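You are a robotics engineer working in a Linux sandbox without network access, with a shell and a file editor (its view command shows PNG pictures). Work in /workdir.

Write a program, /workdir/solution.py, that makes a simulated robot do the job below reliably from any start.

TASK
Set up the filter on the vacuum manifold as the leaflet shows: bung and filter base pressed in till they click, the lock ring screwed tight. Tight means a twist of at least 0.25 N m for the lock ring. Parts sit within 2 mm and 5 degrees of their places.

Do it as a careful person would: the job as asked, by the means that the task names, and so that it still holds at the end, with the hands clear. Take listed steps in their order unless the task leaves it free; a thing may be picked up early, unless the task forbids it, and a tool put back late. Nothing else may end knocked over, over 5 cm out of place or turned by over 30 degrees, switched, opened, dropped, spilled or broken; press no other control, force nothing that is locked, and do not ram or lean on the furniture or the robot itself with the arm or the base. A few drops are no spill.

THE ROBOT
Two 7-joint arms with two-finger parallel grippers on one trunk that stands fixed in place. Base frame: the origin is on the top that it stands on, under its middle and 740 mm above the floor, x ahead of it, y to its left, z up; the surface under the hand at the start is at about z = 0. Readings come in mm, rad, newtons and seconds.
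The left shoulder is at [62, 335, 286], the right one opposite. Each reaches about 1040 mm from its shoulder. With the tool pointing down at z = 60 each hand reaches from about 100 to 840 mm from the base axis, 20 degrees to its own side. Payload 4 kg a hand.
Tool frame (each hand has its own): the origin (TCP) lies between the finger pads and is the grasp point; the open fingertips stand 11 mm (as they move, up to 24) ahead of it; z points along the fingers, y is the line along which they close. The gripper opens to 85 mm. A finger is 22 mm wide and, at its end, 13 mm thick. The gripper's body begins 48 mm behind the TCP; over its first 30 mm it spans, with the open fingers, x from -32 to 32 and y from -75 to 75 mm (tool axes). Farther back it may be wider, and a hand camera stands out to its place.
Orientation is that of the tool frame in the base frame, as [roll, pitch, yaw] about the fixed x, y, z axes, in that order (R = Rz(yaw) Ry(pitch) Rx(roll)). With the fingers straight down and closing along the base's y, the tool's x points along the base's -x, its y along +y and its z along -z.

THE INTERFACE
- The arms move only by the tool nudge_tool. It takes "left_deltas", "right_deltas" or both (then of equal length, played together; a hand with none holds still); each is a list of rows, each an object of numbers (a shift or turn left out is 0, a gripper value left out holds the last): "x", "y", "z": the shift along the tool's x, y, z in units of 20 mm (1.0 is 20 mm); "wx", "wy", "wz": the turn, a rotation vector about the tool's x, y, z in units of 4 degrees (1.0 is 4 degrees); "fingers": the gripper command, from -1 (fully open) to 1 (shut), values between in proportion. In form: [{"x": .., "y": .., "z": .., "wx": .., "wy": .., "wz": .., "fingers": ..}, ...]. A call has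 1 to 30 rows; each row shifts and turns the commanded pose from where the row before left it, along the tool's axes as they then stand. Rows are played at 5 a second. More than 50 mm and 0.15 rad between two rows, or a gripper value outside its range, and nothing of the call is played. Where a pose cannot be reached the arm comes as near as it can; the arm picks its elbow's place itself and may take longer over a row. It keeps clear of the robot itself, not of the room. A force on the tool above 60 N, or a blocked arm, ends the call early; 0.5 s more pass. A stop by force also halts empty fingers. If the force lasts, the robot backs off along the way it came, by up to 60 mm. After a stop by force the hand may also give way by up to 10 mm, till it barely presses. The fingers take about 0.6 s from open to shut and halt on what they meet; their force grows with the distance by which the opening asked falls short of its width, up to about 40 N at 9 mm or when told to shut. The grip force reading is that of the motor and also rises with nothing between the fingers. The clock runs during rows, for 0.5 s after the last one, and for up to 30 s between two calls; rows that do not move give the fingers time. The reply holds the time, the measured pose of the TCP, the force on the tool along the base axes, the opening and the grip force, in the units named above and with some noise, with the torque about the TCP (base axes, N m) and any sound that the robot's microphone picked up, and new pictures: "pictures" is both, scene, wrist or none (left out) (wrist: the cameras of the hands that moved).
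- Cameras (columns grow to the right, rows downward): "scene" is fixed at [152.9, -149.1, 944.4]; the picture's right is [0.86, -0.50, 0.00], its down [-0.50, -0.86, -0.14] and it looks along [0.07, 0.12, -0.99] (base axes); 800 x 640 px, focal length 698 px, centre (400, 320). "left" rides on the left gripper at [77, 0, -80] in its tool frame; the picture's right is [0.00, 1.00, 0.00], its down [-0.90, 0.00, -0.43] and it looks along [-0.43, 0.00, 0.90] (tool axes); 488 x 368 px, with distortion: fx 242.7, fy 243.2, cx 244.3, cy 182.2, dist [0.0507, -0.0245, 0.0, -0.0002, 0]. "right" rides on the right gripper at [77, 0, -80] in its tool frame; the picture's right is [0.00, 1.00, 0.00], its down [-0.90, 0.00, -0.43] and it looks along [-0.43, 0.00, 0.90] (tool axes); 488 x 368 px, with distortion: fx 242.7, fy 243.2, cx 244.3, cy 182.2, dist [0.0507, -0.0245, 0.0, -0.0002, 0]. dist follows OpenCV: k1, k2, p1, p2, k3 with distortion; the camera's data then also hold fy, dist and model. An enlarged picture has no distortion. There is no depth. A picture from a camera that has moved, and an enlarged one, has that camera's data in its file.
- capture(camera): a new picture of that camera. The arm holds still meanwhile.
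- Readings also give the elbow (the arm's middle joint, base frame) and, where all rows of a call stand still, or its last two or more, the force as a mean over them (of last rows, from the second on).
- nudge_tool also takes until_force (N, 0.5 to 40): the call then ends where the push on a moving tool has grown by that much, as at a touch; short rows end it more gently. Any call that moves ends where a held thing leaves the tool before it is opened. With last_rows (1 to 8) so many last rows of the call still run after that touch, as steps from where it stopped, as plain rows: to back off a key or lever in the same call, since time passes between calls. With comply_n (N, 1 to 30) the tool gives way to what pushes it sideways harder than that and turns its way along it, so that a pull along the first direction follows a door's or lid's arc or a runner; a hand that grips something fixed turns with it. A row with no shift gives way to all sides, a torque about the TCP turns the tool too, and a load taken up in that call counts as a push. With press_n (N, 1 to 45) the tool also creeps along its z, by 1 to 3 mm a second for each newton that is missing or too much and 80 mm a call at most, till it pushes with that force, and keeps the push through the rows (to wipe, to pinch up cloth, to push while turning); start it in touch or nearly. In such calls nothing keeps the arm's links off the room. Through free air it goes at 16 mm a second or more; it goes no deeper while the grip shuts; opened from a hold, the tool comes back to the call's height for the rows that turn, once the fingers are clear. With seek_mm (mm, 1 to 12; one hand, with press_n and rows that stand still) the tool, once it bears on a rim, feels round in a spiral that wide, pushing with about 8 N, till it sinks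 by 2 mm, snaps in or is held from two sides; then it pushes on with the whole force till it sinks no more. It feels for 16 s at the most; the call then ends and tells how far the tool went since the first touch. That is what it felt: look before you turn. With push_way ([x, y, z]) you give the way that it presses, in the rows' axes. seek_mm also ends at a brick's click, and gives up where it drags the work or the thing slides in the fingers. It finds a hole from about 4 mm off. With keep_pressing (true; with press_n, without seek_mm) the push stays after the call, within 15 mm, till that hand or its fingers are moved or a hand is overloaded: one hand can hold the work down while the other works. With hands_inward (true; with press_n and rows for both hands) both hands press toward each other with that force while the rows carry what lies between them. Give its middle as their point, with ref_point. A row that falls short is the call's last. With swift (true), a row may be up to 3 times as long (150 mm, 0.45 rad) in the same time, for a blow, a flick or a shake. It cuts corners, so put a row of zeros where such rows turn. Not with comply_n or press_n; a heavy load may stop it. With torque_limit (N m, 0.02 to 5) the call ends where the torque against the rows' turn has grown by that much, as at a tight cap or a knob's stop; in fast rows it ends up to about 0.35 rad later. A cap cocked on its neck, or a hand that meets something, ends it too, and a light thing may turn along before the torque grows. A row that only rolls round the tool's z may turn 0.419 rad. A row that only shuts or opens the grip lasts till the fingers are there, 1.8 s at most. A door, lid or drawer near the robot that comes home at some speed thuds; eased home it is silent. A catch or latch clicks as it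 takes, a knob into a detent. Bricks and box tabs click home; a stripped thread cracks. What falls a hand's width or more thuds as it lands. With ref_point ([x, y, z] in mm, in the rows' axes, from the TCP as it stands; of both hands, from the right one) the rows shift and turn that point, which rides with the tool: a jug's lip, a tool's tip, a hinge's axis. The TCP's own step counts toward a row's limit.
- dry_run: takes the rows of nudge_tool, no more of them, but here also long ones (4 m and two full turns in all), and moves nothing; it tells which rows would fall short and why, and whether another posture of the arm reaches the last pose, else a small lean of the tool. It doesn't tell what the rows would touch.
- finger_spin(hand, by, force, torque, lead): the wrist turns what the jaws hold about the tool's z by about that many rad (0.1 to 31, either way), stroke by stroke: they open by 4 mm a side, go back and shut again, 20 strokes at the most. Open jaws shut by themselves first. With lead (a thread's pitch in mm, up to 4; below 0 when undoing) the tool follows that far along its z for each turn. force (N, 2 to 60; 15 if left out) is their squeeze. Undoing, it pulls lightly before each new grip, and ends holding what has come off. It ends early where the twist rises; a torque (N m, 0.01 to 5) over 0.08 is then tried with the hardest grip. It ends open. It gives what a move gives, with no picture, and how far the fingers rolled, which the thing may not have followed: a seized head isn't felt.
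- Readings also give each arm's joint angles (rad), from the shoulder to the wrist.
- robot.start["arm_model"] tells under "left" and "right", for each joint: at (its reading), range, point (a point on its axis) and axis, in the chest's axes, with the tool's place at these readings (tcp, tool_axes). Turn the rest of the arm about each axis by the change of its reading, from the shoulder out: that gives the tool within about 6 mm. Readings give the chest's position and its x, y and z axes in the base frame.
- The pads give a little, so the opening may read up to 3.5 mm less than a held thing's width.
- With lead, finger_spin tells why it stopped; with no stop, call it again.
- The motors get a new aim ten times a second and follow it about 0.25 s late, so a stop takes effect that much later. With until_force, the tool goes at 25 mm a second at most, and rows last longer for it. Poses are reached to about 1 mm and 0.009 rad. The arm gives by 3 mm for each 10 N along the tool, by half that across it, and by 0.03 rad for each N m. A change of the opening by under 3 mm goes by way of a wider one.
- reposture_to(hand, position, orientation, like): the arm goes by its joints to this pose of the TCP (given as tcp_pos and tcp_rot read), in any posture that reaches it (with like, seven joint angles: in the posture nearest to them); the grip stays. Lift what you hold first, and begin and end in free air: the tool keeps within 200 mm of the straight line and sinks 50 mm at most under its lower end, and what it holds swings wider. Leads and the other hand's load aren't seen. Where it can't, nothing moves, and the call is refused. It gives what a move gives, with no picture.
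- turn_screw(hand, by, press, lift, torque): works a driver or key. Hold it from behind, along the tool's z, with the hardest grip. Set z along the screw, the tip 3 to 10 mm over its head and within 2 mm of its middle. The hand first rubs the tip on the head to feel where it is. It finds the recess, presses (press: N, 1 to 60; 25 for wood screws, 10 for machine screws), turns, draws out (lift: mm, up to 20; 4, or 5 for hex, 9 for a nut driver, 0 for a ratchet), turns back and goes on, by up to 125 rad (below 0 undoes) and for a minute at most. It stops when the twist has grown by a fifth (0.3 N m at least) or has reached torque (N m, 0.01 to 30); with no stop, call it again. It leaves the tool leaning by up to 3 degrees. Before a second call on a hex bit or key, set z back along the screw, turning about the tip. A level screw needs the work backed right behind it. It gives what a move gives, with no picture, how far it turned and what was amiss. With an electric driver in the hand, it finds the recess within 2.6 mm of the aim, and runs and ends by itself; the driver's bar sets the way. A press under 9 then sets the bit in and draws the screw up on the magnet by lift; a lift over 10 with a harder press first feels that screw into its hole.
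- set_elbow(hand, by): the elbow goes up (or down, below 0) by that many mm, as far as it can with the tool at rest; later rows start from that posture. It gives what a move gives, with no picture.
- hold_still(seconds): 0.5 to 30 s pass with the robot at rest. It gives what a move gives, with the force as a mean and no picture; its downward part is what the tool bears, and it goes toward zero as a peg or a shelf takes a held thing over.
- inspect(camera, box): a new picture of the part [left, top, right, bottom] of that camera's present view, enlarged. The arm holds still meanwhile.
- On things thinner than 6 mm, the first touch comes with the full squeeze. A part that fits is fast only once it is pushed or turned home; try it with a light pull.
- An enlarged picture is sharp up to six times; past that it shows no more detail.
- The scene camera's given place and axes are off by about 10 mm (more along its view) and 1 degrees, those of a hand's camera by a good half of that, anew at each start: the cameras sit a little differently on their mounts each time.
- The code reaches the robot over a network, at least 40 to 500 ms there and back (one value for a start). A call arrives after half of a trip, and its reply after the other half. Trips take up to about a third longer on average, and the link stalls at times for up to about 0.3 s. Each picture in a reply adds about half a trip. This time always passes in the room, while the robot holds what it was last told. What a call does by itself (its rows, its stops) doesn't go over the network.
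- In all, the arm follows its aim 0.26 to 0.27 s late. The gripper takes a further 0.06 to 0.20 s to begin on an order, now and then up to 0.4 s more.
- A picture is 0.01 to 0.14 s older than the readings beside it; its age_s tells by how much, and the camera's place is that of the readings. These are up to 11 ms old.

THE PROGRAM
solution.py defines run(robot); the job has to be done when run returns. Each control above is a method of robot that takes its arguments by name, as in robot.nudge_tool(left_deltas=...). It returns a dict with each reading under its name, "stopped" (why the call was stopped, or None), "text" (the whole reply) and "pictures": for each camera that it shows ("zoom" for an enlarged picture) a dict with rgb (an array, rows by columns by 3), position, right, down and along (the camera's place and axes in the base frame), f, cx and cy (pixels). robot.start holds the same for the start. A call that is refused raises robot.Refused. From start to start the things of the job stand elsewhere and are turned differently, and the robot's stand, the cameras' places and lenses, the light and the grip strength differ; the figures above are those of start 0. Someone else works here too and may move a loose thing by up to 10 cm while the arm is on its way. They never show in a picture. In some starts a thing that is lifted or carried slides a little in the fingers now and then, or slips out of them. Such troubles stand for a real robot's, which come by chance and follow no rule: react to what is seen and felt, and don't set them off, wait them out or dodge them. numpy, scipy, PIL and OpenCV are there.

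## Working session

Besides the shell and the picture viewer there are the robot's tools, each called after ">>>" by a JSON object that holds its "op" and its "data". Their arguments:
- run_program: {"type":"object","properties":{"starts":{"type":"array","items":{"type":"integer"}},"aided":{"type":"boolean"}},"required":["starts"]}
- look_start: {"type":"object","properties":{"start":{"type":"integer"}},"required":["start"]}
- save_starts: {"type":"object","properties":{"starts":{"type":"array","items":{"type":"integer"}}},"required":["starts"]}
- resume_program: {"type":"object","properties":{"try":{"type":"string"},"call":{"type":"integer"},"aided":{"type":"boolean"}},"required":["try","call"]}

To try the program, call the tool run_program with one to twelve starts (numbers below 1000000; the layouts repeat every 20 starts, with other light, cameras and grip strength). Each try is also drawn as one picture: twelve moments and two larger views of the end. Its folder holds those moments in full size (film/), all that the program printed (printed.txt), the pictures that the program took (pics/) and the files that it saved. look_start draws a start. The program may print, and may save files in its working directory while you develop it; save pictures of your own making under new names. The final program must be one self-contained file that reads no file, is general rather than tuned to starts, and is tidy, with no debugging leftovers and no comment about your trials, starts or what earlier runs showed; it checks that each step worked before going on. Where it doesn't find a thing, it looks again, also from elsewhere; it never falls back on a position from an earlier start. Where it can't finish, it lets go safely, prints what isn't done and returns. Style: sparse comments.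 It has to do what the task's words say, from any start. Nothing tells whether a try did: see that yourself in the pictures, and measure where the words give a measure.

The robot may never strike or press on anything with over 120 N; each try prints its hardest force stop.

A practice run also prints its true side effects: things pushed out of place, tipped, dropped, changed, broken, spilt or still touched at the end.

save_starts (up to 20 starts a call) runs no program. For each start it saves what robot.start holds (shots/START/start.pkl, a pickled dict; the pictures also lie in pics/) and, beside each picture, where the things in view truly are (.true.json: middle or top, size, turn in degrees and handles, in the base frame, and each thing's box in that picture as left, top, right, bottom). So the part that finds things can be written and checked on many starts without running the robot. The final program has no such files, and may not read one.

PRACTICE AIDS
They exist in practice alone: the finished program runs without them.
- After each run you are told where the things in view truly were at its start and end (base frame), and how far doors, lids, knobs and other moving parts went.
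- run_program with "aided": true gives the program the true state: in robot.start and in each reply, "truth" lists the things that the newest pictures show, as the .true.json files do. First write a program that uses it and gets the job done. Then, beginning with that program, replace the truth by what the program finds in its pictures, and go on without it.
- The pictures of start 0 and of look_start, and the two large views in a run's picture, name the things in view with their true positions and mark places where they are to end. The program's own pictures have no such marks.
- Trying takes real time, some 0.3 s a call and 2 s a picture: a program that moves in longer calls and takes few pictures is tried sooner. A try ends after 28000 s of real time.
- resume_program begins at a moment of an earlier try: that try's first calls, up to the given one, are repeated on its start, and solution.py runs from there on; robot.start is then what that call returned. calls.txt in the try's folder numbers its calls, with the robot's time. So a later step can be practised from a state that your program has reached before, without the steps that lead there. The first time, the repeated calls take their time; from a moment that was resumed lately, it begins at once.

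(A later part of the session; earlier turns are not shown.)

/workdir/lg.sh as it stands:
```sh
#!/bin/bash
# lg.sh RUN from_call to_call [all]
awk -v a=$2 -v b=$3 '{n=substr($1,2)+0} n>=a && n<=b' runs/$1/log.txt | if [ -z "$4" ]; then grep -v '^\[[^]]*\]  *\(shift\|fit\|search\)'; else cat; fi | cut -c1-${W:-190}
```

```bash
cd /workdir && cat src/f_job.py
```

```text
# ---------------------------------------------------------------- the job

BENCH, REACH = np.array([(-20, -360), (600, 380)]), np.array([(-100, -620), (740, 620)])
STATIONS = np.vstack([grid((250, -440), (470, 440), 220), (140, 0)])
PARKS = np.array([(400, 540, 410), (400, 330, 410), (350, 240, 410), (280, 200, 410)])
HEADINGS = range(0, 360, 15)
PROPS = ("manifold", "stand", "leaflet")
# Turns of the hand, and the port's place in the tool frame, for finding how a hand's camera sits.
SIGHTS = [(0, (20, 0, 190)), (-80, (20, 50, 170)), (-80, (0, -15, 70)), (0, (-20, 10, 55)), (80, (5, 10, 70)),
          (80, (25, -55, 170))]
PECKS = [np.zeros(3)] * 2 + [leaning(a)[:, 0] * r for r, n in ((0.7, 6), (1.4, 10)) for a in np.arange(n) * 360 / n]
STROKE, RING_GRIP, SHOVE = 36.0, 26.0, 70.0


def points_down(hand):
    return tilt_of(hand) > 110


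def holding(hand, grip, foot, spin=0, along=UP):
    """The hand's pose that puts the gripped part's foot there, with its axis turned the shortest way to along."""
    axes = (hand @ grip)[:3, :3]
    return pose(foot, leaning(spin) @ tipping(axes[:, 2], along) @ axes) @ np.linalg.inv(grip)


class Job:
    def __init__(self, robot):
        self.link = Link(robot)
        self.arms = left, right = Arm(self.link, "left"), Arm(self.link, "right")
        left.other, right.other = right, left
        self.things, self.stack, self.scene_error = {}, [], np.zeros(3)
        self.planner = Planner(self.arms, self.things)
        self.travel = self.planner.travel
        self.axis, self.mistaken, self.heard = None, [], 0
        self.tight = self.clicked = self.shaken = False

    # Finding things

    def park(self, arm):
        """Takes the hand out of the way; it stays near the trunk as long as the room isn't known."""
        places = PARKS[0 if "manifold" in self.things else -1:] * (1, arm.outward, 1)
        if np.linalg.norm(places - arm.pose[:3, 3], axis=1).min() > 20:
            choices = [Choice(arm, [pose(place, tool_axes(h * arm.outward))], 40 * k)
                       for k, place in enumerate(places) for h in (-60, -30, 0)]
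            try:
                self.travel(choices, 85)
            except NoWay:
                # From too tight a place, the least tight way out has to do.
                self.travel(choices, 85, leeway=70)
        arm.parked = arm.berth()

    def loose(self):
        return [name for name in PARTS if name not in self.stack]

    def places(self, name, spots):
        """Where the thing may rest, as (spots, floor): on the table in front of the leaflet, or on another thing."""
        points, free, raised = padded(spots), np.ones(len(spots), bool), []

        def gaps(other, block=0):
            return SHAPES[other].blocks[block].placed(self.things[other]).gaps(points)

        if name != "leaflet" and "leaflet" in self.things:
            local = carried(np.linalg.inv(self.things["leaflet"]), points)
            free = (local[:, 0] < -5) | (abs(local[:, 1]) > 220)
        if name == "stand":
            free &= gaps("manifold") > 25
        if name in PARTS:
            free &= gaps("manifold", 1) > SHAPES[name].radius - 8
            raised.append((spots[free & (gaps("manifold") < 1)], PLATE_TOP))
            free &= gaps("manifold") > 1e-6
        if name in PARTS and "stand" in self.things:
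            free &= gaps("stand") > 8
            raised.append((spots[gaps("stand") <= 8], POST_TOP if name == "disc" else STAND_TOP))
        return [(spots[free], 0)] + raised + self.perches(name, spots, (0, 1))

    def perches(self, name, spots, shares):
        """Where a dropped part may rest on the stack: so many shares of its way in above its seat."""
        if name not in self.loose()[:1] or not self.shaken:
            return []
        near = spots[np.linalg.norm(spots - self.axis[:2], axis=1) < 25]
        return [(near, PARTS[name].seat + share * PARTS[name].entry) for share in shares]

    def propped(self, view, name, spots, misses):
        """Fits of a part that may have fallen against something."""
        shape, points = SHAPES[name], padded(spots)
        gaps = [SHAPES[n].blocks[0].placed(self.things[n]).gaps(points) for n in PROPS if n in self.things]
        near = spots[(abs(np.array(gaps) - 5) < 15).any(0)]
        guesses = ranked(misses)[:4]
        tilts = (25, 60, 120, 155) if 180 in shape.tilts else (25, 60)
        for tilt, (there, floor) in product(tilts, [(near, PLATE_TOP), *self.perches(name, spots, [0.75])]):
            guesses += ranked(view.search(shape, there, [floor], [tilt]))[:2]
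        return [view.fit_freely(shape, T) for _, T in guesses]

    def doubtful(self, score, T):
        """Whether this is a weak fit among other people's things, or where one has misled before."""
        zones = [block.placed(self.things["manifold"]) for block in SURROUNDINGS] if self.axis is not None else []
        zones += [Block((0, 0, -100), (0, 0, 300), 25, pose(old[:3, 3])) for old in self.mistaken]
        return score < SURE and any(zone.gaps(T[None, :3, 3])[0] < 0 for zone in zones)

    def notice(self, view, names, area, wanted=None):
        """Looks for the things over the area; gives the names of those that it sees."""
        seen = []
        for arm in self.arms:
            view.hide(arm.bulk())
        for name in names:
            shape, known = SHAPES[name], self.things.get(name)
            aside = known is not None and name != wanted
            if aside and not (abs(known[:2, 3] - area.mean(0)) < np.ptp(area, axis=0) / 2).all():
                continue
            spots, to_take = grid(*area, shape.step), name == wanted and name in PARTS
            fits = [] if known is None else [view.fit(shape, known, reach=6)]
            for tilts in (shape.tilts[:2], () if aside else shape.tilts[2:]):
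                if tilts and (best_of(fits)[0] < SURE or (to_take and 0 in tilts)):
                    for there, floor in self.places(name, spots):
                        fits += [fit for fit in view.search(shape, there, [floor], tilts) if fit[0] > SURE or not aside]
            if to_take and best_of(fits)[0] < SURE:
                fits += self.propped(view, name, spots, fits)
            score, T = best_of(fit for fit in fits if not self.doubtful(*fit))
            if score > SEEN:
                self.things[name] = T
                seen.append(name)
        return seen

    def survey(self, names, wanted=None):
        camera = shifted(camera_of(self.link.robot.start["pictures"]["scene"]), -self.scene_error)
        view = self.link.view("scene", camera)
        seen = self.notice(view, names, BENCH, wanted)
        return seen + self.notice(view, [wanted], REACH, wanted) if wanted and wanted not in seen else seen

    def look_for(self, name, choices=()):
        """Brings a hand over the thing: by one of the choices or else from place to place; gives that arm."""
        names = ["stand"] + self.loose() if name in PARTS else [name]
        last = self.things[name][:2, 3] if name in self.things else BENCH.mean(0)
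        stations = [s for s in STATIONS if "manifold" in self.things or np.linalg.norm(s) < 420]
        for spot in [None] * bool(choices) + sorted(stations, key=lambda s: np.linalg.norm(s - last)):
            if spot is not None:
                arm = self.arms[int(spot[1] < 0)]
                self.park(arm.other)
                choices = [Choice(arm, [pose((*spot, 290), tool_axes(h))]) for h in HEADINGS[::2]]
            with suppress(NoWay):
                arm = self.travel(choices, 85).arm
                under = at_height(arm.pose @ pose((-15, 0, 0)), 0)[:3, 3]
                if name in self.notice(arm.look(under), names, under[:2] + [[-170], [170]], name):
                    return arm
                self.things.pop(name, None)
        self.mistaken.clear()
        raise Failed(f"the {name} is nowhere to be seen")

    def find_port(self):
        """Finds the port, and by it how the cameras really sit."""
        from_scene = "manifold" in self.survey(["leaflet", "manifold"])
        if not from_scene:
            self.look_for("manifold")
        first_guess = self.things["manifold"][:3, 3]
        port, sights = first_guess + UP * PORT_TOP, []
        for arm in self.arms:
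            self.park(arm.other)
            ahead = heading_of(port - arm.points[1])
            for swing, place in SIGHTS:
                back = pose(-np.array(place))
                self.travel([Choice(arm, [pose(port, tool_axes(ahead + swing + more)) @ back], abs(more))
                             for more in (0, -20, 20, -40, 40)])
                if not sights:
                    if not self.notice(arm.look(port, 150), ["manifold"], port[:2] + [[-60], [60]], "manifold"):
                        self.look_for("manifold")
                    port = self.things["manifold"][:3, 3] + UP * PORT_TOP
                view = arm.look(port, 40)
                spots = grid(port[:2] - 24, port[:2] + 24, SHAPES["port"].step)
                score, T = best_of(view.search(SHAPES["port"], spots, range(-20, 21, 4)))
                if T is not None:
                    score, T = view.fit(SHAPES["port"], T, (50, 50, 30, 1e-4, 1e-4, 1), reach=1.2)
                if score > SEEN:
                    sights.append((arm, arm.pose, unit(T[:3, 3] + UP * PORT_TOP - view.eye) @ view.axes))
                    port, misses = self.adjust_cameras(port, sights)
            if not sights or sum(s[0] is arm and miss < 0.6 for s, miss in zip(sights, misses)) < 4:
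                raise Failed(f"the {arm.side} hand doesn't see the port well")
        self.axis = port * (1, 1, 0)
        self.things["port"], self.things["manifold"] = pose(self.axis), pose(self.axis, self.things["manifold"][:3, :3])
        self.scene_error = (first_guess - self.axis) * from_scene
        if "leaflet" in self.things:
            self.things["leaflet"] = shifted(self.things["leaflet"], -self.scene_error)

    def adjust_cameras(self, port, sights):
        """Sets the mount errors so that all lines of sight meet in the port; gives it and how far each misses."""
        def misses(x):
            for arm, error in zip(self.arms, x[2:].reshape(2, 6)):
                arm.mount_error = pose(4 * error[:3], turn(0.007 * error[3:]))
            seen = [(carried(np.linalg.inv(T @ arm.mount @ arm.mount_error), np.r_[x[:2], PORT_TOP]), way)
                    for arm, T, way in sights]
            return np.array([np.cross(point, way) for point, way in seen])

        x = least_squares(lambda x: np.r_[misses(x).ravel() / 0.1, x[2:]], np.r_[port[:2], np.zeros(12)],
                          loss="soft_l1", f_scale=2).x
        return np.r_[x[:2], PORT_TOP], np.linalg.norm(misses(x), axis=1)

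    # Handling parts

    def grips(self, name, T, arms):
        """The choices for taking the part in this pose, each with a stop over it and the grip."""
        waists, tilt, along = PARTS[name].waists, tilt_of(T), heading_of(T[:3, 2])
        tip = np.eye(3) if 45 <= tilt <= 135 else tipping(UP, T[:3, 2] * np.sign(T[2, 2]))
        if tilt < 45:
            # A leaning hand holds with the lower corners of its pads.
            grips = [(pose(carried(T, UP * (waists[0] + abs(lean) / 25)), tip @ tool_axes(h, lean))
                      @ pose((8 * np.sign(lean), 0, -20)), 2 * abs(lean))
                     for h in HEADINGS for lean in (0, 25, -25, 45)]
        else:
            leans = ([(h, lean, 0) for h in HEADINGS[::2] for lean in (-30, -45, 45, 60)] if tilt > 135 else
                     [(along, -30, 0), (along, -45, 0), (along + 180, 45, 0), (along + 180, 60, 0)])
            # These only serve to carry it to where there is more room.
            leans += ([(h, lean, 200) for h in HEADINGS[::2] for lean in (0, 25)] if tilt > 135 else
                      [(h, lean, 200) for h in (along, along + 180) for lean in (0, 25, -25, 45)])
            point = carried(T, UP * waists[1 + int(tilt > 135)])
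            grips = [(pose(point, tip @ tool_axes(h, lean)) @ pose(UP * -15), cost) for h, lean, cost in leans]

        def to_stack(G):
            for spin in (0, 45, -45, 90, -90, 135, -135):
                home = holding(G, np.linalg.inv(G) @ T, self.axis + UP * PARTS[name].seat, spin)
                z = home[2, 3] + PARTS[name].entry + 45
                yield [at_height(G, z), at_height(home, z), home]

        over, onward = SHAPES[name].span(T)[1] + 48, to_stack if tilt < 135 else None
        return [Choice(arm, [shifted(G, tip[:, 2] / tip[2, 2] * (over - G[2, 3])), G], cost, onward)
                for G, cost in grips for arm in arms]

    def on_stack(self, name):
        return name in self.things and np.linalg.norm(self.things[name][:2, 3] - self.axis[:2]) < 30

    def touching(self, name):
        return [name] + ["port", *self.stack] * int(self.on_stack(name))

    def go_over(self, name):
        """Finds the part and brings a hand over it; gives that arm."""
        choices = []
        if name in self.things:
            T = self.things[name]
            over = at_height(pose(SHAPES[name].centre(T)), max(250, SHAPES[name].span(T)[1] + 130))[:3, 3]
            choices = [Choice(arm, [pose(over, tool_axes(h)) @ pose((aside, 0, 0))], aside / 5)
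                       for arm in self.arms for h in HEADINGS for aside in (0, 90)]
            with suppress(NoWay):
                best = self.planner.plan(self.grips(name, T, self.arms), SHAPES[name].gape, self.touching(name))[0]
                choices = [c._replace(cost=c.cost + angle_between(best.stops[0], c.stops[0]) / 5)
                           for c in choices if c.arm is best.arm]
        return self.look_for(name, choices)

    def approach(self, name, arm):
        """Makes this hand, or else the other, ready to grip the part; gives that arm and the stops of its grip."""
        for arms in ([arm], self.arms):
            grips = self.grips(name, self.things[name], arms)
            with suppress(NoWay):
                return self.travel(grips, SHAPES[name].gape, self.touching(name))[:2]
            self.park(arm)
        raise NoGrip(f"the fingers have no room at the {name}")

    def look_closely(self, arm, name):
        """Finds the part's pose from near by; gives the shift and turn by which it differs from the expected one."""
        shape, expected = SHAPES[name], self.things[name]
        centre = shape.centre(expected)
        view = arm.look(centre, np.hypot(shape.radius, shape.height / 2) + 12)
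        fits = [view.fit(shape, expected)]
        fits.append(view.fit_freely(shape, fits[0][1]))
        for heading, rise in product(HEADINGS[::4] if best_of(fits)[0] < SURE else (), (-5, 5)):
            guess = pose(centre + UP * rise, tipping(UP, leaning(heading, 12)[:, 2])) @ shifted(expected, -centre)
            fits.append(view.fit_freely(shape, guess))
        score, T = best_of(fits)
        if score < SEEN:
            self.mistaken.append(self.things.pop(name))
            raise Failed(f"the {name} isn't where it seemed to be")
< truncated lines 270-315 >
...s)
            if np.linalg.norm((G - stops[1])[:3, 3]) < 6 and angle_between(G, stops[1]) < 8:
                break
        try:
            for share in (0.3, 0.8, 1, 1):
                arm.move([between(over, G, share)], stride=5, until_force=5)
        except Stopped:
            if arm.halted_at[2, 3] > G[2, 3] + 5:
                raise
            arm.move([shifted(arm.halted_at, UP * 1.5)], stride=5)
        arm.pinch(name)
        held = np.linalg.inv(arm.pose) @ self.things[name]
        arm.load, arm.width = name, arm.read("opening")
        arm.grip = pose(held[:3, 3] * (1, 0, 1), turn([0, np.arctan2(held[0, 2], held[2, 2]), 0]))
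        arm.move([shifted(arm.pose, UP * 15)], stride=5)
        arm.move([shifted(arm.pose, UP * (70 if self.on_stack(name) else 40))])
        return arm

    def gauge_grip(self, arm):
        """Looks how the part now sits in the fingers, where it may have slid or swung."""
        shape, T = SHAPES[arm.load], arm.pose @ arm.grip
        view = arm.look(shape.centre(T), np.hypot(shape.radius, shape.height / 2) + 15)
        best = (SEEN, T)
        for swings in ((0,), (-0.06, 0.06, -0.14, 0.14)):
            for swing, slid in product(swings if best[0] < SURE else (), range(0, 13, 2)):
                guess = shifted(arm.pose @ pose(UP * 12, turn([0, swing, 0])) @ shifted(arm.grip, UP * -12), UP * -slid)
                best = best_of([best, view.fit(shape, guess, (1, 0.3, 3, 1e-4, 0.01, 1e-4), 2, arm.pose[:3, :3])])
        arm.grip = np.linalg.inv(arm.pose) @ best[1]

    def let_go(self, arm, push=0.0):
        """Takes the load off the part, opens and goes up."""
        name, arm.load = arm.load, None
        self.things[name] = arm.pose @ arm.grip
        arm.shift(np.r_[0.3 * arm.force[:2], 0.3 * max(push, 0)])
        arm.fingers(SHAPES[name].gape - 2)
        arm.move([at_height(arm.pose, max(arm.pose[2, 3], SHAPES[name].span(self.things[name])[1]) + 45)], stride=15)

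    def put_down(self, arm):
        """Sets the held part on a free spot; if it isn't upright, a quarter turn nearer to that where the hand can."""
        shape = SHAPES[arm.load]
        self.gauge_grip(arm)
        T = arm.pose @ arm.grip
        turns = [(UP if tilt_of(T) < 135 else -unit(arm.pose[:3, 2] * (1, 1, 0)), 0), (T[:3, 2], 400)]
        spots, blocks = padded(grid((140, -300), (500, 300), 20)), self.planner.blocks()
        room = np.min([block.gaps(spots + UP * 5) for block in blocks[1:]], axis=0)
        room = np.minimum(room, cdist(spots[:, :2], [a.points[1, :2] for a in self.arms]).min(1) - 170)
        hand, choices = hand_balls(shape.gape), []
        for _ in range(12):
            k = np.argmax(np.minimum(room, 130) - np.linalg.norm(spots - T[:3, 3] * (1, 1, 0), axis=1) / 10)
            for spin, (along, cost) in product(HEADINGS[::2], turns):
                G = holding(arm.pose, arm.grip, spots[k], spin, along)
                G = shifted(G, spots[k] - shape.centre(G @ arm.grip) * (1, 1, 0) - UP * shape.span(G @ arm.grip)[0])
                if points_down(G) and arm.postures(G, (-30, 0, 30)):
                    if 45 < tilt_of(G @ arm.grip) < 135:
                        cost += self.planner.foresee(self.grips(arm.load, G @ arm.grip, self.arms), hand, blocks)
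                    choices.append(Choice(arm, [shifted(G, UP * 90), G], cost + 0.5 * max(110 - room[k], 0)))
            room[np.linalg.norm(spots - spots[k], axis=1) < 70] = 0
        try:
            G = self.travel(choices).stops[-1]
        except NoWay:
            G = shifted(arm.pose, UP * -shape.span(arm.pose @ arm.grip)[0])
        arm.play(steps(arm.pose, [shifted(G, UP * 8)], 5), rest=3, until_force=3)
        self.sink(arm, G[2, 3] - 6, lambda: 1.5)
        self.let_go(arm)

    def sink(self, arm, z, limit):
        """Lowers the hand toward z, giving way sideways, till it pushes with limit(); gives that push."""
        tare, force, touching = arm.force.clip(-1, 1), np.zeros(3), False
        for _ in range(60):
            left = arm.pose[2, 3] - z
            if left < 0.2 or force[2] > limit():
                break
            give = 0.25 * force[:2] * (np.linalg.norm(force[:2]) > 0.6)
            if touching or left < 4:
                stopped = arm.shift(np.r_[give, -0.7])
            else:
                stopped = arm.shift(np.r_[give, -min(left - 3.5, 12)], stride=1, until_force=2.5)
            force = arm.force - tare
            touching = stopped or force[2] > 1
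        return force[2]

    def insert(self, arm):
        """Lowers the held part onto the stack, feeling round for the way in, and lets go."""
        part, presses = PARTS[arm.load], 0
        foot = self.axis + UP * (part.seat + part.drop)
        homes = [holding(arm.pose, arm.grip, foot, spin) for spin in HEADINGS]
        choices = [Choice(arm, [shifted(G, UP * (part.entry + 45)), G]) for G in homes]
        self.travel(choices, touching=["port", *self.stack])
        for k, peck in enumerate(PECKS):
            afresh = k in (0, 1, 8)
            if afresh:
                arm.move([holding(arm.pose, arm.grip, foot + UP * (part.entry + 45))], stride=10)
                self.gauge_grip(arm)
            home = holding(arm.pose, arm.grip, foot + peck)
            for gap in (20, 11, 6, 3.5, 2)[0 if afresh else 3:]:
                if arm.play(steps(arm.pose, [shifted(home, UP * (part.entry + gap))], 5), rest=2, until_force=3):
                    break

            def short():
                return arm.pose[2, 3] - home[2, 3]

            deepest = home[2, 3] - 1.5 - 3 * part.clicks
            push = self.sink(arm, deepest, lambda: 8 if part.clicks and short() < 15 else 3.5)
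            if short() < (5 if part.clicks else 3):
                presses += push > 5
                # The microphone can miss a click.
                if not part.clicks or self.link.latch_sounds(self.heard) or presses > 2:
                    return self.let_go(arm, push)
            arm.move([at_height(home, max(home[2, 3] + part.entry, arm.pose[2, 3]) + 6)], stride=3)
        arm.move([shifted(arm.pose, UP * 40)], stride=10)
        raise Failed(f"the {arm.load} doesn't go on")

    def put_on(self, arm):
        name, part = arm.load, PARTS[arm.load]
        try:
            self.insert(arm)
        except Failed:
            # A part that slips over the stack may well fall into its place.
            if arm.load or np.linalg.norm(arm.pose[:2, 3] - self.axis[:2]) > 70:
                raise
            self.things[name] = pose(self.axis + UP * part.seat)
            if part.clicks:
                raise
            self.planner.withdraw(arm)
        if not (part.clicks and self.link.latch_sounds(self.heard) or self.sits([arm], name, part.seat)):
            raise Failed(f"the {name} doesn't sit right")
        self.stack.append(name)
        self.heard = len(self.link.sounds)

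    def sits(self, arms, name, z):
        """Looks whether the part stands straight on the stack, with its foot at z."""
        top = max(SHAPES[n].span(self.things[n])[1] for n in [name] + self.stack)
        choices = [Choice(arm, [pose(self.axis + UP * (top + 45), tool_axes(h)) @ pose((45, 0, 0))])
                   for arm in arms for h in HEADINGS]
        # The funnel hides the far side of the ring.
        shape, least = SHAPES[name].above(PARTS[name].hidden), SEEN * (0.75 if name == "ring" else 1)
        for _ in range(3):
            arm = self.travel(choices, 85).arm
            view = arm.look(self.axis + UP * (z + (shape.height + PARTS[name].hidden) / 2), 50)
            score, T = best_of(view.fit(shape, pose(self.axis + UP * (z + more)), (0.3, 0.3, 5, 0.01, 0.01, 1e-3), 1.5)
                               for more in range(0, 11, 2))
            if score > least:
                self.things[name] = T
                if abs(T[2, 3] - z) < 2.2 and tilt_of(T) < 4:
                    return True
            choices = [c for c in choices if c.arm is arm and angle_between(c.stops[0], arm.pose) > 50]
        return False

    def add_part(self):
        name = self.loose()[0]
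        self.survey(["stand"] + self.loose(), name)
        if self.shaken and self.stack and not self.on_stack(name):
            top = self.stack[-1]
            if not self.sits(self.arms, top, PARTS[top].seat):
                raise Failed(f"the {self.stack.pop()} has left its place")
            self.clear_hands()
        try:
            arm = self.take(name)
        except NoGrip:
            return self.make_room(name)
        self.shaken, tilt = False, tilt_of(arm.pose @ arm.grip)
        # The base would hardly stay standing on its stem, so it goes from lying straight into the bung.
        if tilt < 45 or (tilt < 135 and name == "base" and points_down(holding(arm.pose, arm.grip, self.axis))):
            self.put_on(arm)
        else:
            self.put_down(arm)

    # Screwing

    def from_side(self, heading, tilt, z, back):
        return pose(self.axis + UP * z - leaning(heading)[:, 0] * back, tool_axes(heading, tilt))

    def screwed(self, T, degrees):
        """The pose after a right-hand turn down the stack's thread."""
        return pose(self.axis - UP * PITCH * degrees / 360, leaning(-degrees)) @ shifted(T, -self.axis)

    def side_grips(self, arms, tilts, z, back, swings=()):
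        """The choices for reaching in at the stack, each arm from its own side, which leaves room for the other."""
        choices = []
        for arm, heading, tilt in product(arms, range(80, 201, 6), tilts):
            G = self.from_side(-arm.outward * heading, tilt, z, back)
            stops = [G @ pose(UP * -75), G, *(self.screwed(G, swing) for swing in swings)]
            choices.append(Choice(arm, stops, abs(tilt - tilts[0]) + abs(heading - 105) / 4))
        return choices

    def reach_in(self, choices, opening):
        arm, stops = self.travel(choices, opening, ["port", *self.stack])[:2]
        for share in (0.4, 0.8, 1, 1):
            arm.move([between(*stops[:2], share)], stride=5, until_force=5)
        return arm, stops[1]

    def back_out(self, arm, opening):
        arm.fingers(opening)
        arm.move([arm.pose @ pose(UP * -75)], stride=10)

    def twist(self, arm):
        """The twist between the two hands, about the stack."""
        return (arm.read("moment")[2] - arm.other.read("moment")[2]) / 2

    def screw(self, arm, start):
        """Turns the ring stroke by stroke, gently till it binds and then by degrees till it is tight."""
        z, binding, elbow = self.things["ring"][2, 3], False, arm.read("elbow")
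        for _ in range(45):
            begin = at_height(start, z + RING_GRIP)
            turned = angle_between(begin, arm.pose)
            arm.move([self.screwed(begin, turned * share) for share in (0.75, 0.5, 0.25, 0)], opening=66)
            arm.keep_elbow(elbow)
            arm.move([begin])
            arm.pinch("ring", 0 if binding else 53)
            if binding:
                twists = []
                for _ in range(24):
                    arm.play([self.screwed(arm.pose, 0.8)], rest=3)
                    twists.append(self.twist(arm))
                    if twists[-1] > 1.4 * TWIST or sum(twist > TWIST for twist in twists) > 1:
                        return
                binding = False
            else:
                stroke = [self.screwed(arm.pose, degrees) for degrees in np.linspace(0, STROKE, 19)[1:]]
                binding = arm.play(stroke, torque_limit=0.18) or self.twist(arm) > 0.18
                z = max(z - PITCH * angle_between(begin, arm.pose) / 360, RING_HOME)
            arm.fingers(66)
        raise Failed("the ring doesn't get tight")

    def tighten(self):
        """One hand holds the base, which would turn along, while the other screws the ring down."""
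        holder, _ = self.reach_in(self.side_grips(self.arms, (72, 65), 90, 10), 64)
        arm = holder.other
        strokes = self.side_grips([arm], (58, 52), RING_HOME + RING_GRIP + 3, 10, np.linspace(0, STROKE, 4))
        try:
            holder.pinch("base")
            _, start = self.reach_in(strokes, 72)
            try:
                self.screw(arm, start)
            finally:
                self.back_out(arm, 72)
            self.park(arm)
            holder.shift(UP * 0)
            holder.shift(UP * 0.3 * self.sink(holder, holder.pose[2, 3] - 8, lambda: 8))
        finally:
            self.back_out(holder, 64)
        self.tight = self.sits([holder], "ring", RING_HOME)
        if not self.tight:
            raise Failed("the ring isn't down on its thread")

    def click_bung(self):
        """The base's click jolts the bung loose: presses it in again by its head, if need be after easing it up."""
        heard = len(self.link.sounds)
        arm, grip = self.reach_in(self.side_grips(self.arms, (60,), 80, back=24), 46)
        try:
            arm.pinch("bung")
            for lift in (0, 3, 5):
                if self.link.latch_sounds(heard)[-1:] != ["snap"]:
                    arm.shift(UP * lift, stride=1)
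                    push = self.sink(arm, grip[2, 3] - 6, lambda: 6)
                    arm.shift(np.r_[0.3 * arm.force[:2], 0.2 * push])
        finally:
            self.back_out(arm, 46)
        self.clicked = self.link.latch_sounds(heard)[-1:] == ["snap"]
        if not self.clicked:
            raise Failed("the bung didn't click")

    # The order of things

    def clear_hands(self):
        for arm in self.arms:
            if arm.load:
                self.put_down(arm)
            self.planner.withdraw(arm)
            self.park(arm)

    def next_step(self):
        if self.axis is None:
            return self.find_port
        if self.loose():
            return self.add_part
        if not self.tight:
            return self.tighten
        return None if self.clicked else self.click_bung

    def do(self):
        troubles = []
        self.survey(["leaflet", "manifold"])
        for _ in range(40):
            step = self.next_step()
            try:
                self.clear_hands()
                self.planner.latest.clear()
                if step is None:
                    break
                step()
            except (Failed, self.link.robot.Refused) as trouble:
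                print(f"Trouble: {trouble}.")
                troubles.append(str(trouble))
                self.planner.failed += self.planner.latest
                self.shaken = True
                if len(troubles) > 14 or troubles.count(str(trouble)) > 4:
                    break
        with suppress(Failed, self.link.robot.Refused):
            self.clear_hands()
        undone = ([f"the {name} isn't on" for name in self.loose()] + ["the ring isn't tight"] * (not self.tight)
                  + ["the bung isn't clicked in"] * (not self.clicked))
        print("Not done: " + "; ".join(undone) + "." if undone else "The filter is set up.")


def run(robot):
    Job(robot).do()
```

```bash
cd /workdir && sed -n 266,320p src/f_job.py; cat src/a_base.py | sed -n 1,116p
```

```text
        score, T = best_of(fits)
        if score < SEEN:
            self.mistaken.append(self.things.pop(name))
            raise Failed(f"the {name} isn't where it seemed to be")
        self.things[name] = T
        return pose(shape.centre(T), tipping(expected[:3, 2], T[:3, 2])) @ pose(-centre)

    def make_room(self, name):
        """Takes away a loose part that stands in the way of gripping this one, or else shoves this one clear."""
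        T = self.things[name]
        grips, hand = self.grips(name, T, self.arms), hand_balls(SHAPES[name].gape)
        for other in self.loose()[1:]:
            near = other in self.things and np.linalg.norm((self.things[other] - T)[:3, 3]) < 200
            if near and self.planner.foresee(grips, hand, self.planner.blocks([name, other])) < np.inf:
                with suppress(NoGrip):
                    return self.put_down(self.take(other))
        self.mistaken.append(T)
        with suppress(NoWay):
            return self.shove(name)
        del self.things[name]
        raise Failed(f"the {name} can't be reached")

    def shove(self, name):
        """Pushes the part with shut fingers to where it can be gripped."""
        shape, T, blocks = SHAPES[name], self.things[name], self.planner.blocks([name])
        centre, body, choices = shape.centre(T), [shape.blocks[0].placed(T)], []
        for way in (leaning(heading)[:, 0] for heading in HEADINGS):
            room = np.min([block.gaps(np.linspace(centre, centre + SHOVE * way, 4)) for block in blocks[1:]], axis=0)
            if room.min() < min(room[0], shape.radius) - 4:
                continue
            grips = self.grips(name, shifted(T, SHOVE * way), self.arms)
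            later = self.planner.foresee(grips, hand_balls(shape.gape), blocks)
            behind = shape.span(pose((0, 0, 0), tipping(way, UP)) @ shifted(T, -centre))[0] - 20
            tips = centre * (1, 1, 0) + behind * way + UP * (shape.span(T)[0] + 14)
            for heading, lean in product(HEADINGS[::3], (0, 30, 50)):
                G = pose(tips, tool_axes(heading, lean)) @ pose(UP * -17)
                if crowding(balls_at(G, hand_balls(0)), body) < np.inf:
                    stops = [shifted(G, UP * 110), G, shifted(G, (SHOVE + 7) * way)]
                    choices += [Choice(arm, stops, min(later, 2000) / 2 + lean) for arm in self.arms]
        arm, stops = self.travel(choices, 0, [name])[:2]
        self.things[name] = shifted(T, (stops[2] - stops[1])[:3, 3])
        arm.move([between(*stops[:2], 0.8), stops[1]], stride=5, until_force=4)
        arm.move(stops[2:], stride=3, until_force=8)
        arm.move([shifted(between(*stops[1:], 0.8), UP * rise) for rise in (0, 110)], stride=10)

    def take(self, name):
        arm = self.go_over(name)
        for _ in range(3):
            arm, stops = self.approach(name, arm)
            over, G = self.look_closely(arm, name) @ np.array(stops)
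            if np.linalg.norm((G - stops[1])[:3, 3]) < 6 and angle_between(G, stops[1]) < 8:
                break
        try:
            for share in (0.3, 0.8, 1, 1):
                arm.move([between(over, G, share)], stride=5, until_force=5)
"""Sets up the vacuum filter: bung, base, disc, funnel and lock ring, in the leaflet's order.

Lengths are in mm, forces in N, headings and tilts in degrees. Poses are 4 x 4 matrices.
"""
from collections import namedtuple
from contextlib import suppress
from itertools import product

import cv2
import numpy as np
from scipy.optimize import least_squares
from scipy.spatial.distance import cdist
from scipy.spatial.transform import Rotation

UP = np.array([0.0, 0.0, 1.0])


class Failed(Exception):
    """A step could not be done."""


class NoWay(Failed):
    """The arm has no free way to go where it should."""


class NoGrip(Failed):
    """A part lies where the fingers have no room."""


class Stopped(Failed):
    """The arm met something on its way, or came to the end of its reach."""


def unit(v):
    return v / np.maximum(np.linalg.norm(v, axis=-1, keepdims=True), 1e-9)


def ramp(x, low, high):
    return np.clip((x - low) / (high - low), 0, 1)


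def turn(vector):
    return cv2.Rodrigues(np.asarray(vector, float))[0]


def turn_of(matrix):
    return Rotation.from_matrix(matrix).as_rotvec()


def tipping(a, b):
    """The shortest turn that takes the direction a to b."""
    return turn(unit(np.cross(a, b)) * np.arccos(np.clip(a @ b, -1, 1)))


def pose(place, axes=np.eye(3)):
    T = np.eye(4)
    T[:3, :3], T[:3, 3] = axes, place
    return T


def leaning(heading, tilt=0):
    """Axes whose z leans by tilt from the vertical toward the heading."""
    return turn(UP * np.radians(heading)) @ turn([0, np.radians(tilt), 0])


def tool_axes(heading, tilt=0):
    """Fingers down, raised by tilt toward the heading; the camera is on the heading's side."""
    return leaning(heading, -tilt) @ np.diag([1.0, -1.0, -1.0])


def shifted(T, by):
    return pose(T[:3, 3] + by, T[:3, :3])


def at_height(T, z):
    return shifted(T, UP * (z - T[2, 3]))


def carried(T, points):
    return points @ T[:3, :3].T + T[:3, 3]


def tilt_of(T):
    return np.degrees(np.arccos(np.clip(T[2, 2], -1, 1)))


def heading_of(vector):
    return np.degrees(np.arctan2(vector[1], vector[0]))


def angle_between(A, B):
    return np.degrees(np.linalg.norm(turn_of(B[:3, :3] @ A[:3, :3].T)))


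def between(A, B, share):
    axes = turn(share * turn_of(B[:3, :3] @ A[:3, :3].T)) @ A[:3, :3]
    return pose(A[:3, 3] + share * (B[:3, 3] - A[:3, 3]), axes)


def steps(start, stops, stride=30.0, degrees=7.0):
    """The poses on straight ways from start through the stops."""
    way = []
    for stop in stops:
        length = np.linalg.norm(stop[:3, 3] - start[:3, 3])
        count = int(np.ceil(max(length / stride, angle_between(start, stop) / degrees, 1e-3)))
        way += [between(start, stop, k / count) for k in range(1, count + 1)]
        start = stop
    return way


def padded(rows, value=0):
    return np.pad(rows, ((0, 0), (0, 1)), constant_values=value)


def grid(low, high, step):
    return np.array(list(product(*(np.arange(a, b + 1e-6, step) for a, b in zip(low, high)))))
```

```bash
cd /workdir && W=170 ./lg.sh 053_start205 57 165 | cut -c1-190
```

```text
[57 219s cpu109] put_on left
[57 219s cpu110]   plan left [297.  85. 154.] h-135 t-0 way [154, 154] from q [ 0.11  0.45 -0.02  2.07  0.02  0.61  2.2 ] 1.0s
[60 224s cpu113]   gauge bung foot [ 0.67  0.   43.39] -> [ 0.67  0.   43.39] turned 0.0
[73 251s cpu113]   sink push 8.6 at [297.3  84.6  89.4] over 2.5 F [-0.67  0.98  8.08] foot-axis [ 0.02 -0.67 46.  ] 0.0s
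[76 256s cpu115]   gauge bung foot [ 0.67  0.   43.39] -> [ 0.67 -0.   43.39] turned 0.0
[82 270s cpu115]    ! ["stopped in row 12 (left hand): the force on the tool changed by as much as was asked; the commanded pose now lies on the row's line, as far along 
[84 275s cpu115]    ! ["stopped in row 10 (left hand): the force on the tool changed by as much as was asked; the commanded pose now lies on the row's line, as far along 
[86 278s cpu115]    ! ["stopped in row 6 (left hand): the force on the tool changed by as much as was asked; the commanded pose now lies on the row's line, as far along a
[92 287s cpu116]   sink push 8.5 at [297.2  85.   89. ] over 2.1 F [-0.7   2.73  8.01] foot-axis [-0.04 -0.18 45.6 ] 0.1s
[97 298s cpu116]    ! ["stopped in row 6 (left hand): the force on the tool changed by as much as was asked; the commanded pose now lies on the row's line, as far along a
[105 312s cpu116]   sink push 9.5 at [297.   85.2  88.8] over 1.9 F [-1.25  3.04  9.01] foot-axis [-0.12 -0.1  45.4 ] 0.1s
[105 312s cpu116] let_go left
[107 314s cpu116]   fingers left 46 -> 45.5 0.0 at [297.2  85.8  88.8] F [-0.45 -0.81  0.6 ] 0.0s
[108 316s cpu117]   plan left [274.  46. 120.] h-120 t0 way [120] from q [ 0.66  0.35 -0.17  2.1   0.09  0.7   1.46] 0.9s
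[110 319s cpu117]   sits bung True [-0.1   0.03  0.97] tilt 0.2 1.5s
[110 319s cpu117] === step; stack ['bung'] []
[110 319s cpu118]   plan left [400. 540. 410.] h-30 t0 way [410] from q [ 0.84  0.4  -0.11  2.07  0.07  0.68  1.1 ] 1.0s
[112 326s cpu124]   noticed ['stand', 'base', 'disc', 'funnel', 'ring']
[112 326s cpu124] take base
[112 326s cpu126]   plan right [295. -64. 120.] h150 t-30 way [120] from q [ 0.16 -0.03 -0.13  1.57 -0.    1.6   0.76] 1.9s
[112 326s cpu127]   plan right [302. -68. 250.] h150 t0 way [250] from q [ 0.16 -0.03 -0.13  1.57 -0.    1.6   0.76] 1.0s
[114 338s cpu133]   noticed ['stand', 'base']
[114 338s cpu134]   plan right [294. -61. 120.] h150 t-30 way [249, 120] from q [ 0.44  0.21 -0.45  1.84  0.1   1.11  1.69] 0.8s
[121 359s cpu134]   fingers right 0 -> 46.8 44.9 at [294.8 -60.8  41.1] F [-0.17 -0.15  0.22] 0.0s
[123 362s cpu134] put_down right
[124 362s cpu136]   gauge base foot [-21.93  -0.   -23.02] -> [-22.39   0.05 -22.77] turned 0.1
[124 362s cpu215]   plan right [437.  96. 121.] h60 t60 way [121, 121] from q [ 1.05  0.59 -0.32  2.12  0.93  0.9   0.53] 1.7s
[127 405s cpu215]    ! ["stopped in row 13 (right hand): the force on the tool changed by as much as was asked; the commanded pose now lies on the row's line, as far alon
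[127 405s cpu215]   sink push 3.8 at [437.9  95.9  31.7] over 6.3 F [ 0.24 -0.75  2.82] foot-axis [125.53 -15.76  23.76] 0.0s
[127 405s cpu215] let_go right
[129 408s cpu215]   fingers right 59 -> 59.7 0.0 at [437.8  95.9  31.5] F [0.03 0.15 0.05] 0.0s
[130 410s cpu215] === step; stack ['bung'] []
[130 410s cpu216]   plan right [ 350. -240.  410.] h0 t0 way [410] from q [ 0.49  0.88 -0.24  2.3   0.29 -1.    0.21] 0.6s
[132 415s cpu220]   noticed ['stand', 'base', 'disc', 'funnel', 'ring']
[132 415s cpu220] take base
[132 415s cpu220]   plan left [459. 122.  95.] h-121 t45 way [95] from q [-0.06  0.23  0.68  1.31 -0.14  1.66  1.23] 0.4s
[132 415s cpu221]   plan left [444.  97. 250.] h-120 t0 way [250] from q [-0.06  0.23  0.68  1.31 -0.14  1.66  1.23] 0.9s
[134 425s cpu223]   noticed ['base', 'ring']
[134 425s cpu223]   plan left [458. 124.  95.] h-120 t45 way [250, 95] from q [ 0.59  0.39  0.07  1.56 -0.03  1.2   1.57] 0.3s
[141 440s cpu224]   fingers left 0 -> 46.6 44.8 at [456.7 124.3  34.9] F [-0.01  0.21  0.19] 0.0s
[143 444s cpu224] put_on left
[143 444s cpu225]   plan left [291.  75. 188.] h-120 t-45 way [200, 200, 188] from q [-0.04  0.86 -0.11  1.64 -0.66  1.15  2.48] 1.1s
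[146 451s cpu227]   gauge base foot [38.06 -0.   53.68] -> [38.06  0.   53.68] turned 0.0
[152 464s cpu227]    ! ["stopped in row 14 (left hand): the force on the tool changed by as much as was asked; the commanded pose now lies on the row's line, as far along
[154 468s cpu227]    ! ["stopped in row 6 (left hand): the force on the tool changed by as much as was asked; the commanded pose now lies on the row's line, as far along 
[156 472s cpu227]    ! ['heard: snap', "stopped in row 11 (left hand): the force on the tool changed by as much as was asked; the commanded pose now lies on the row's lin
[158 475s cpu227]    ! ["stopped in row 3 (left hand): the force on the tool changed by as much as was asked; the commanded pose now lies on the row's line, as far along 
[160 478s cpu227]    ! ["stopped in row 4 (left hand): the force on the tool changed by as much as was asked; the commanded pose now lies on the row's line, as far along 
[164 484s cpu227]   sink push 8.8 at [291.   74.5 119.5] over 5.1 F [-0.72  0.36  7.9 ] foot-axis [-0.05 -0.58 54.69] 0.1s
[164 484s cpu227] let_go left
```

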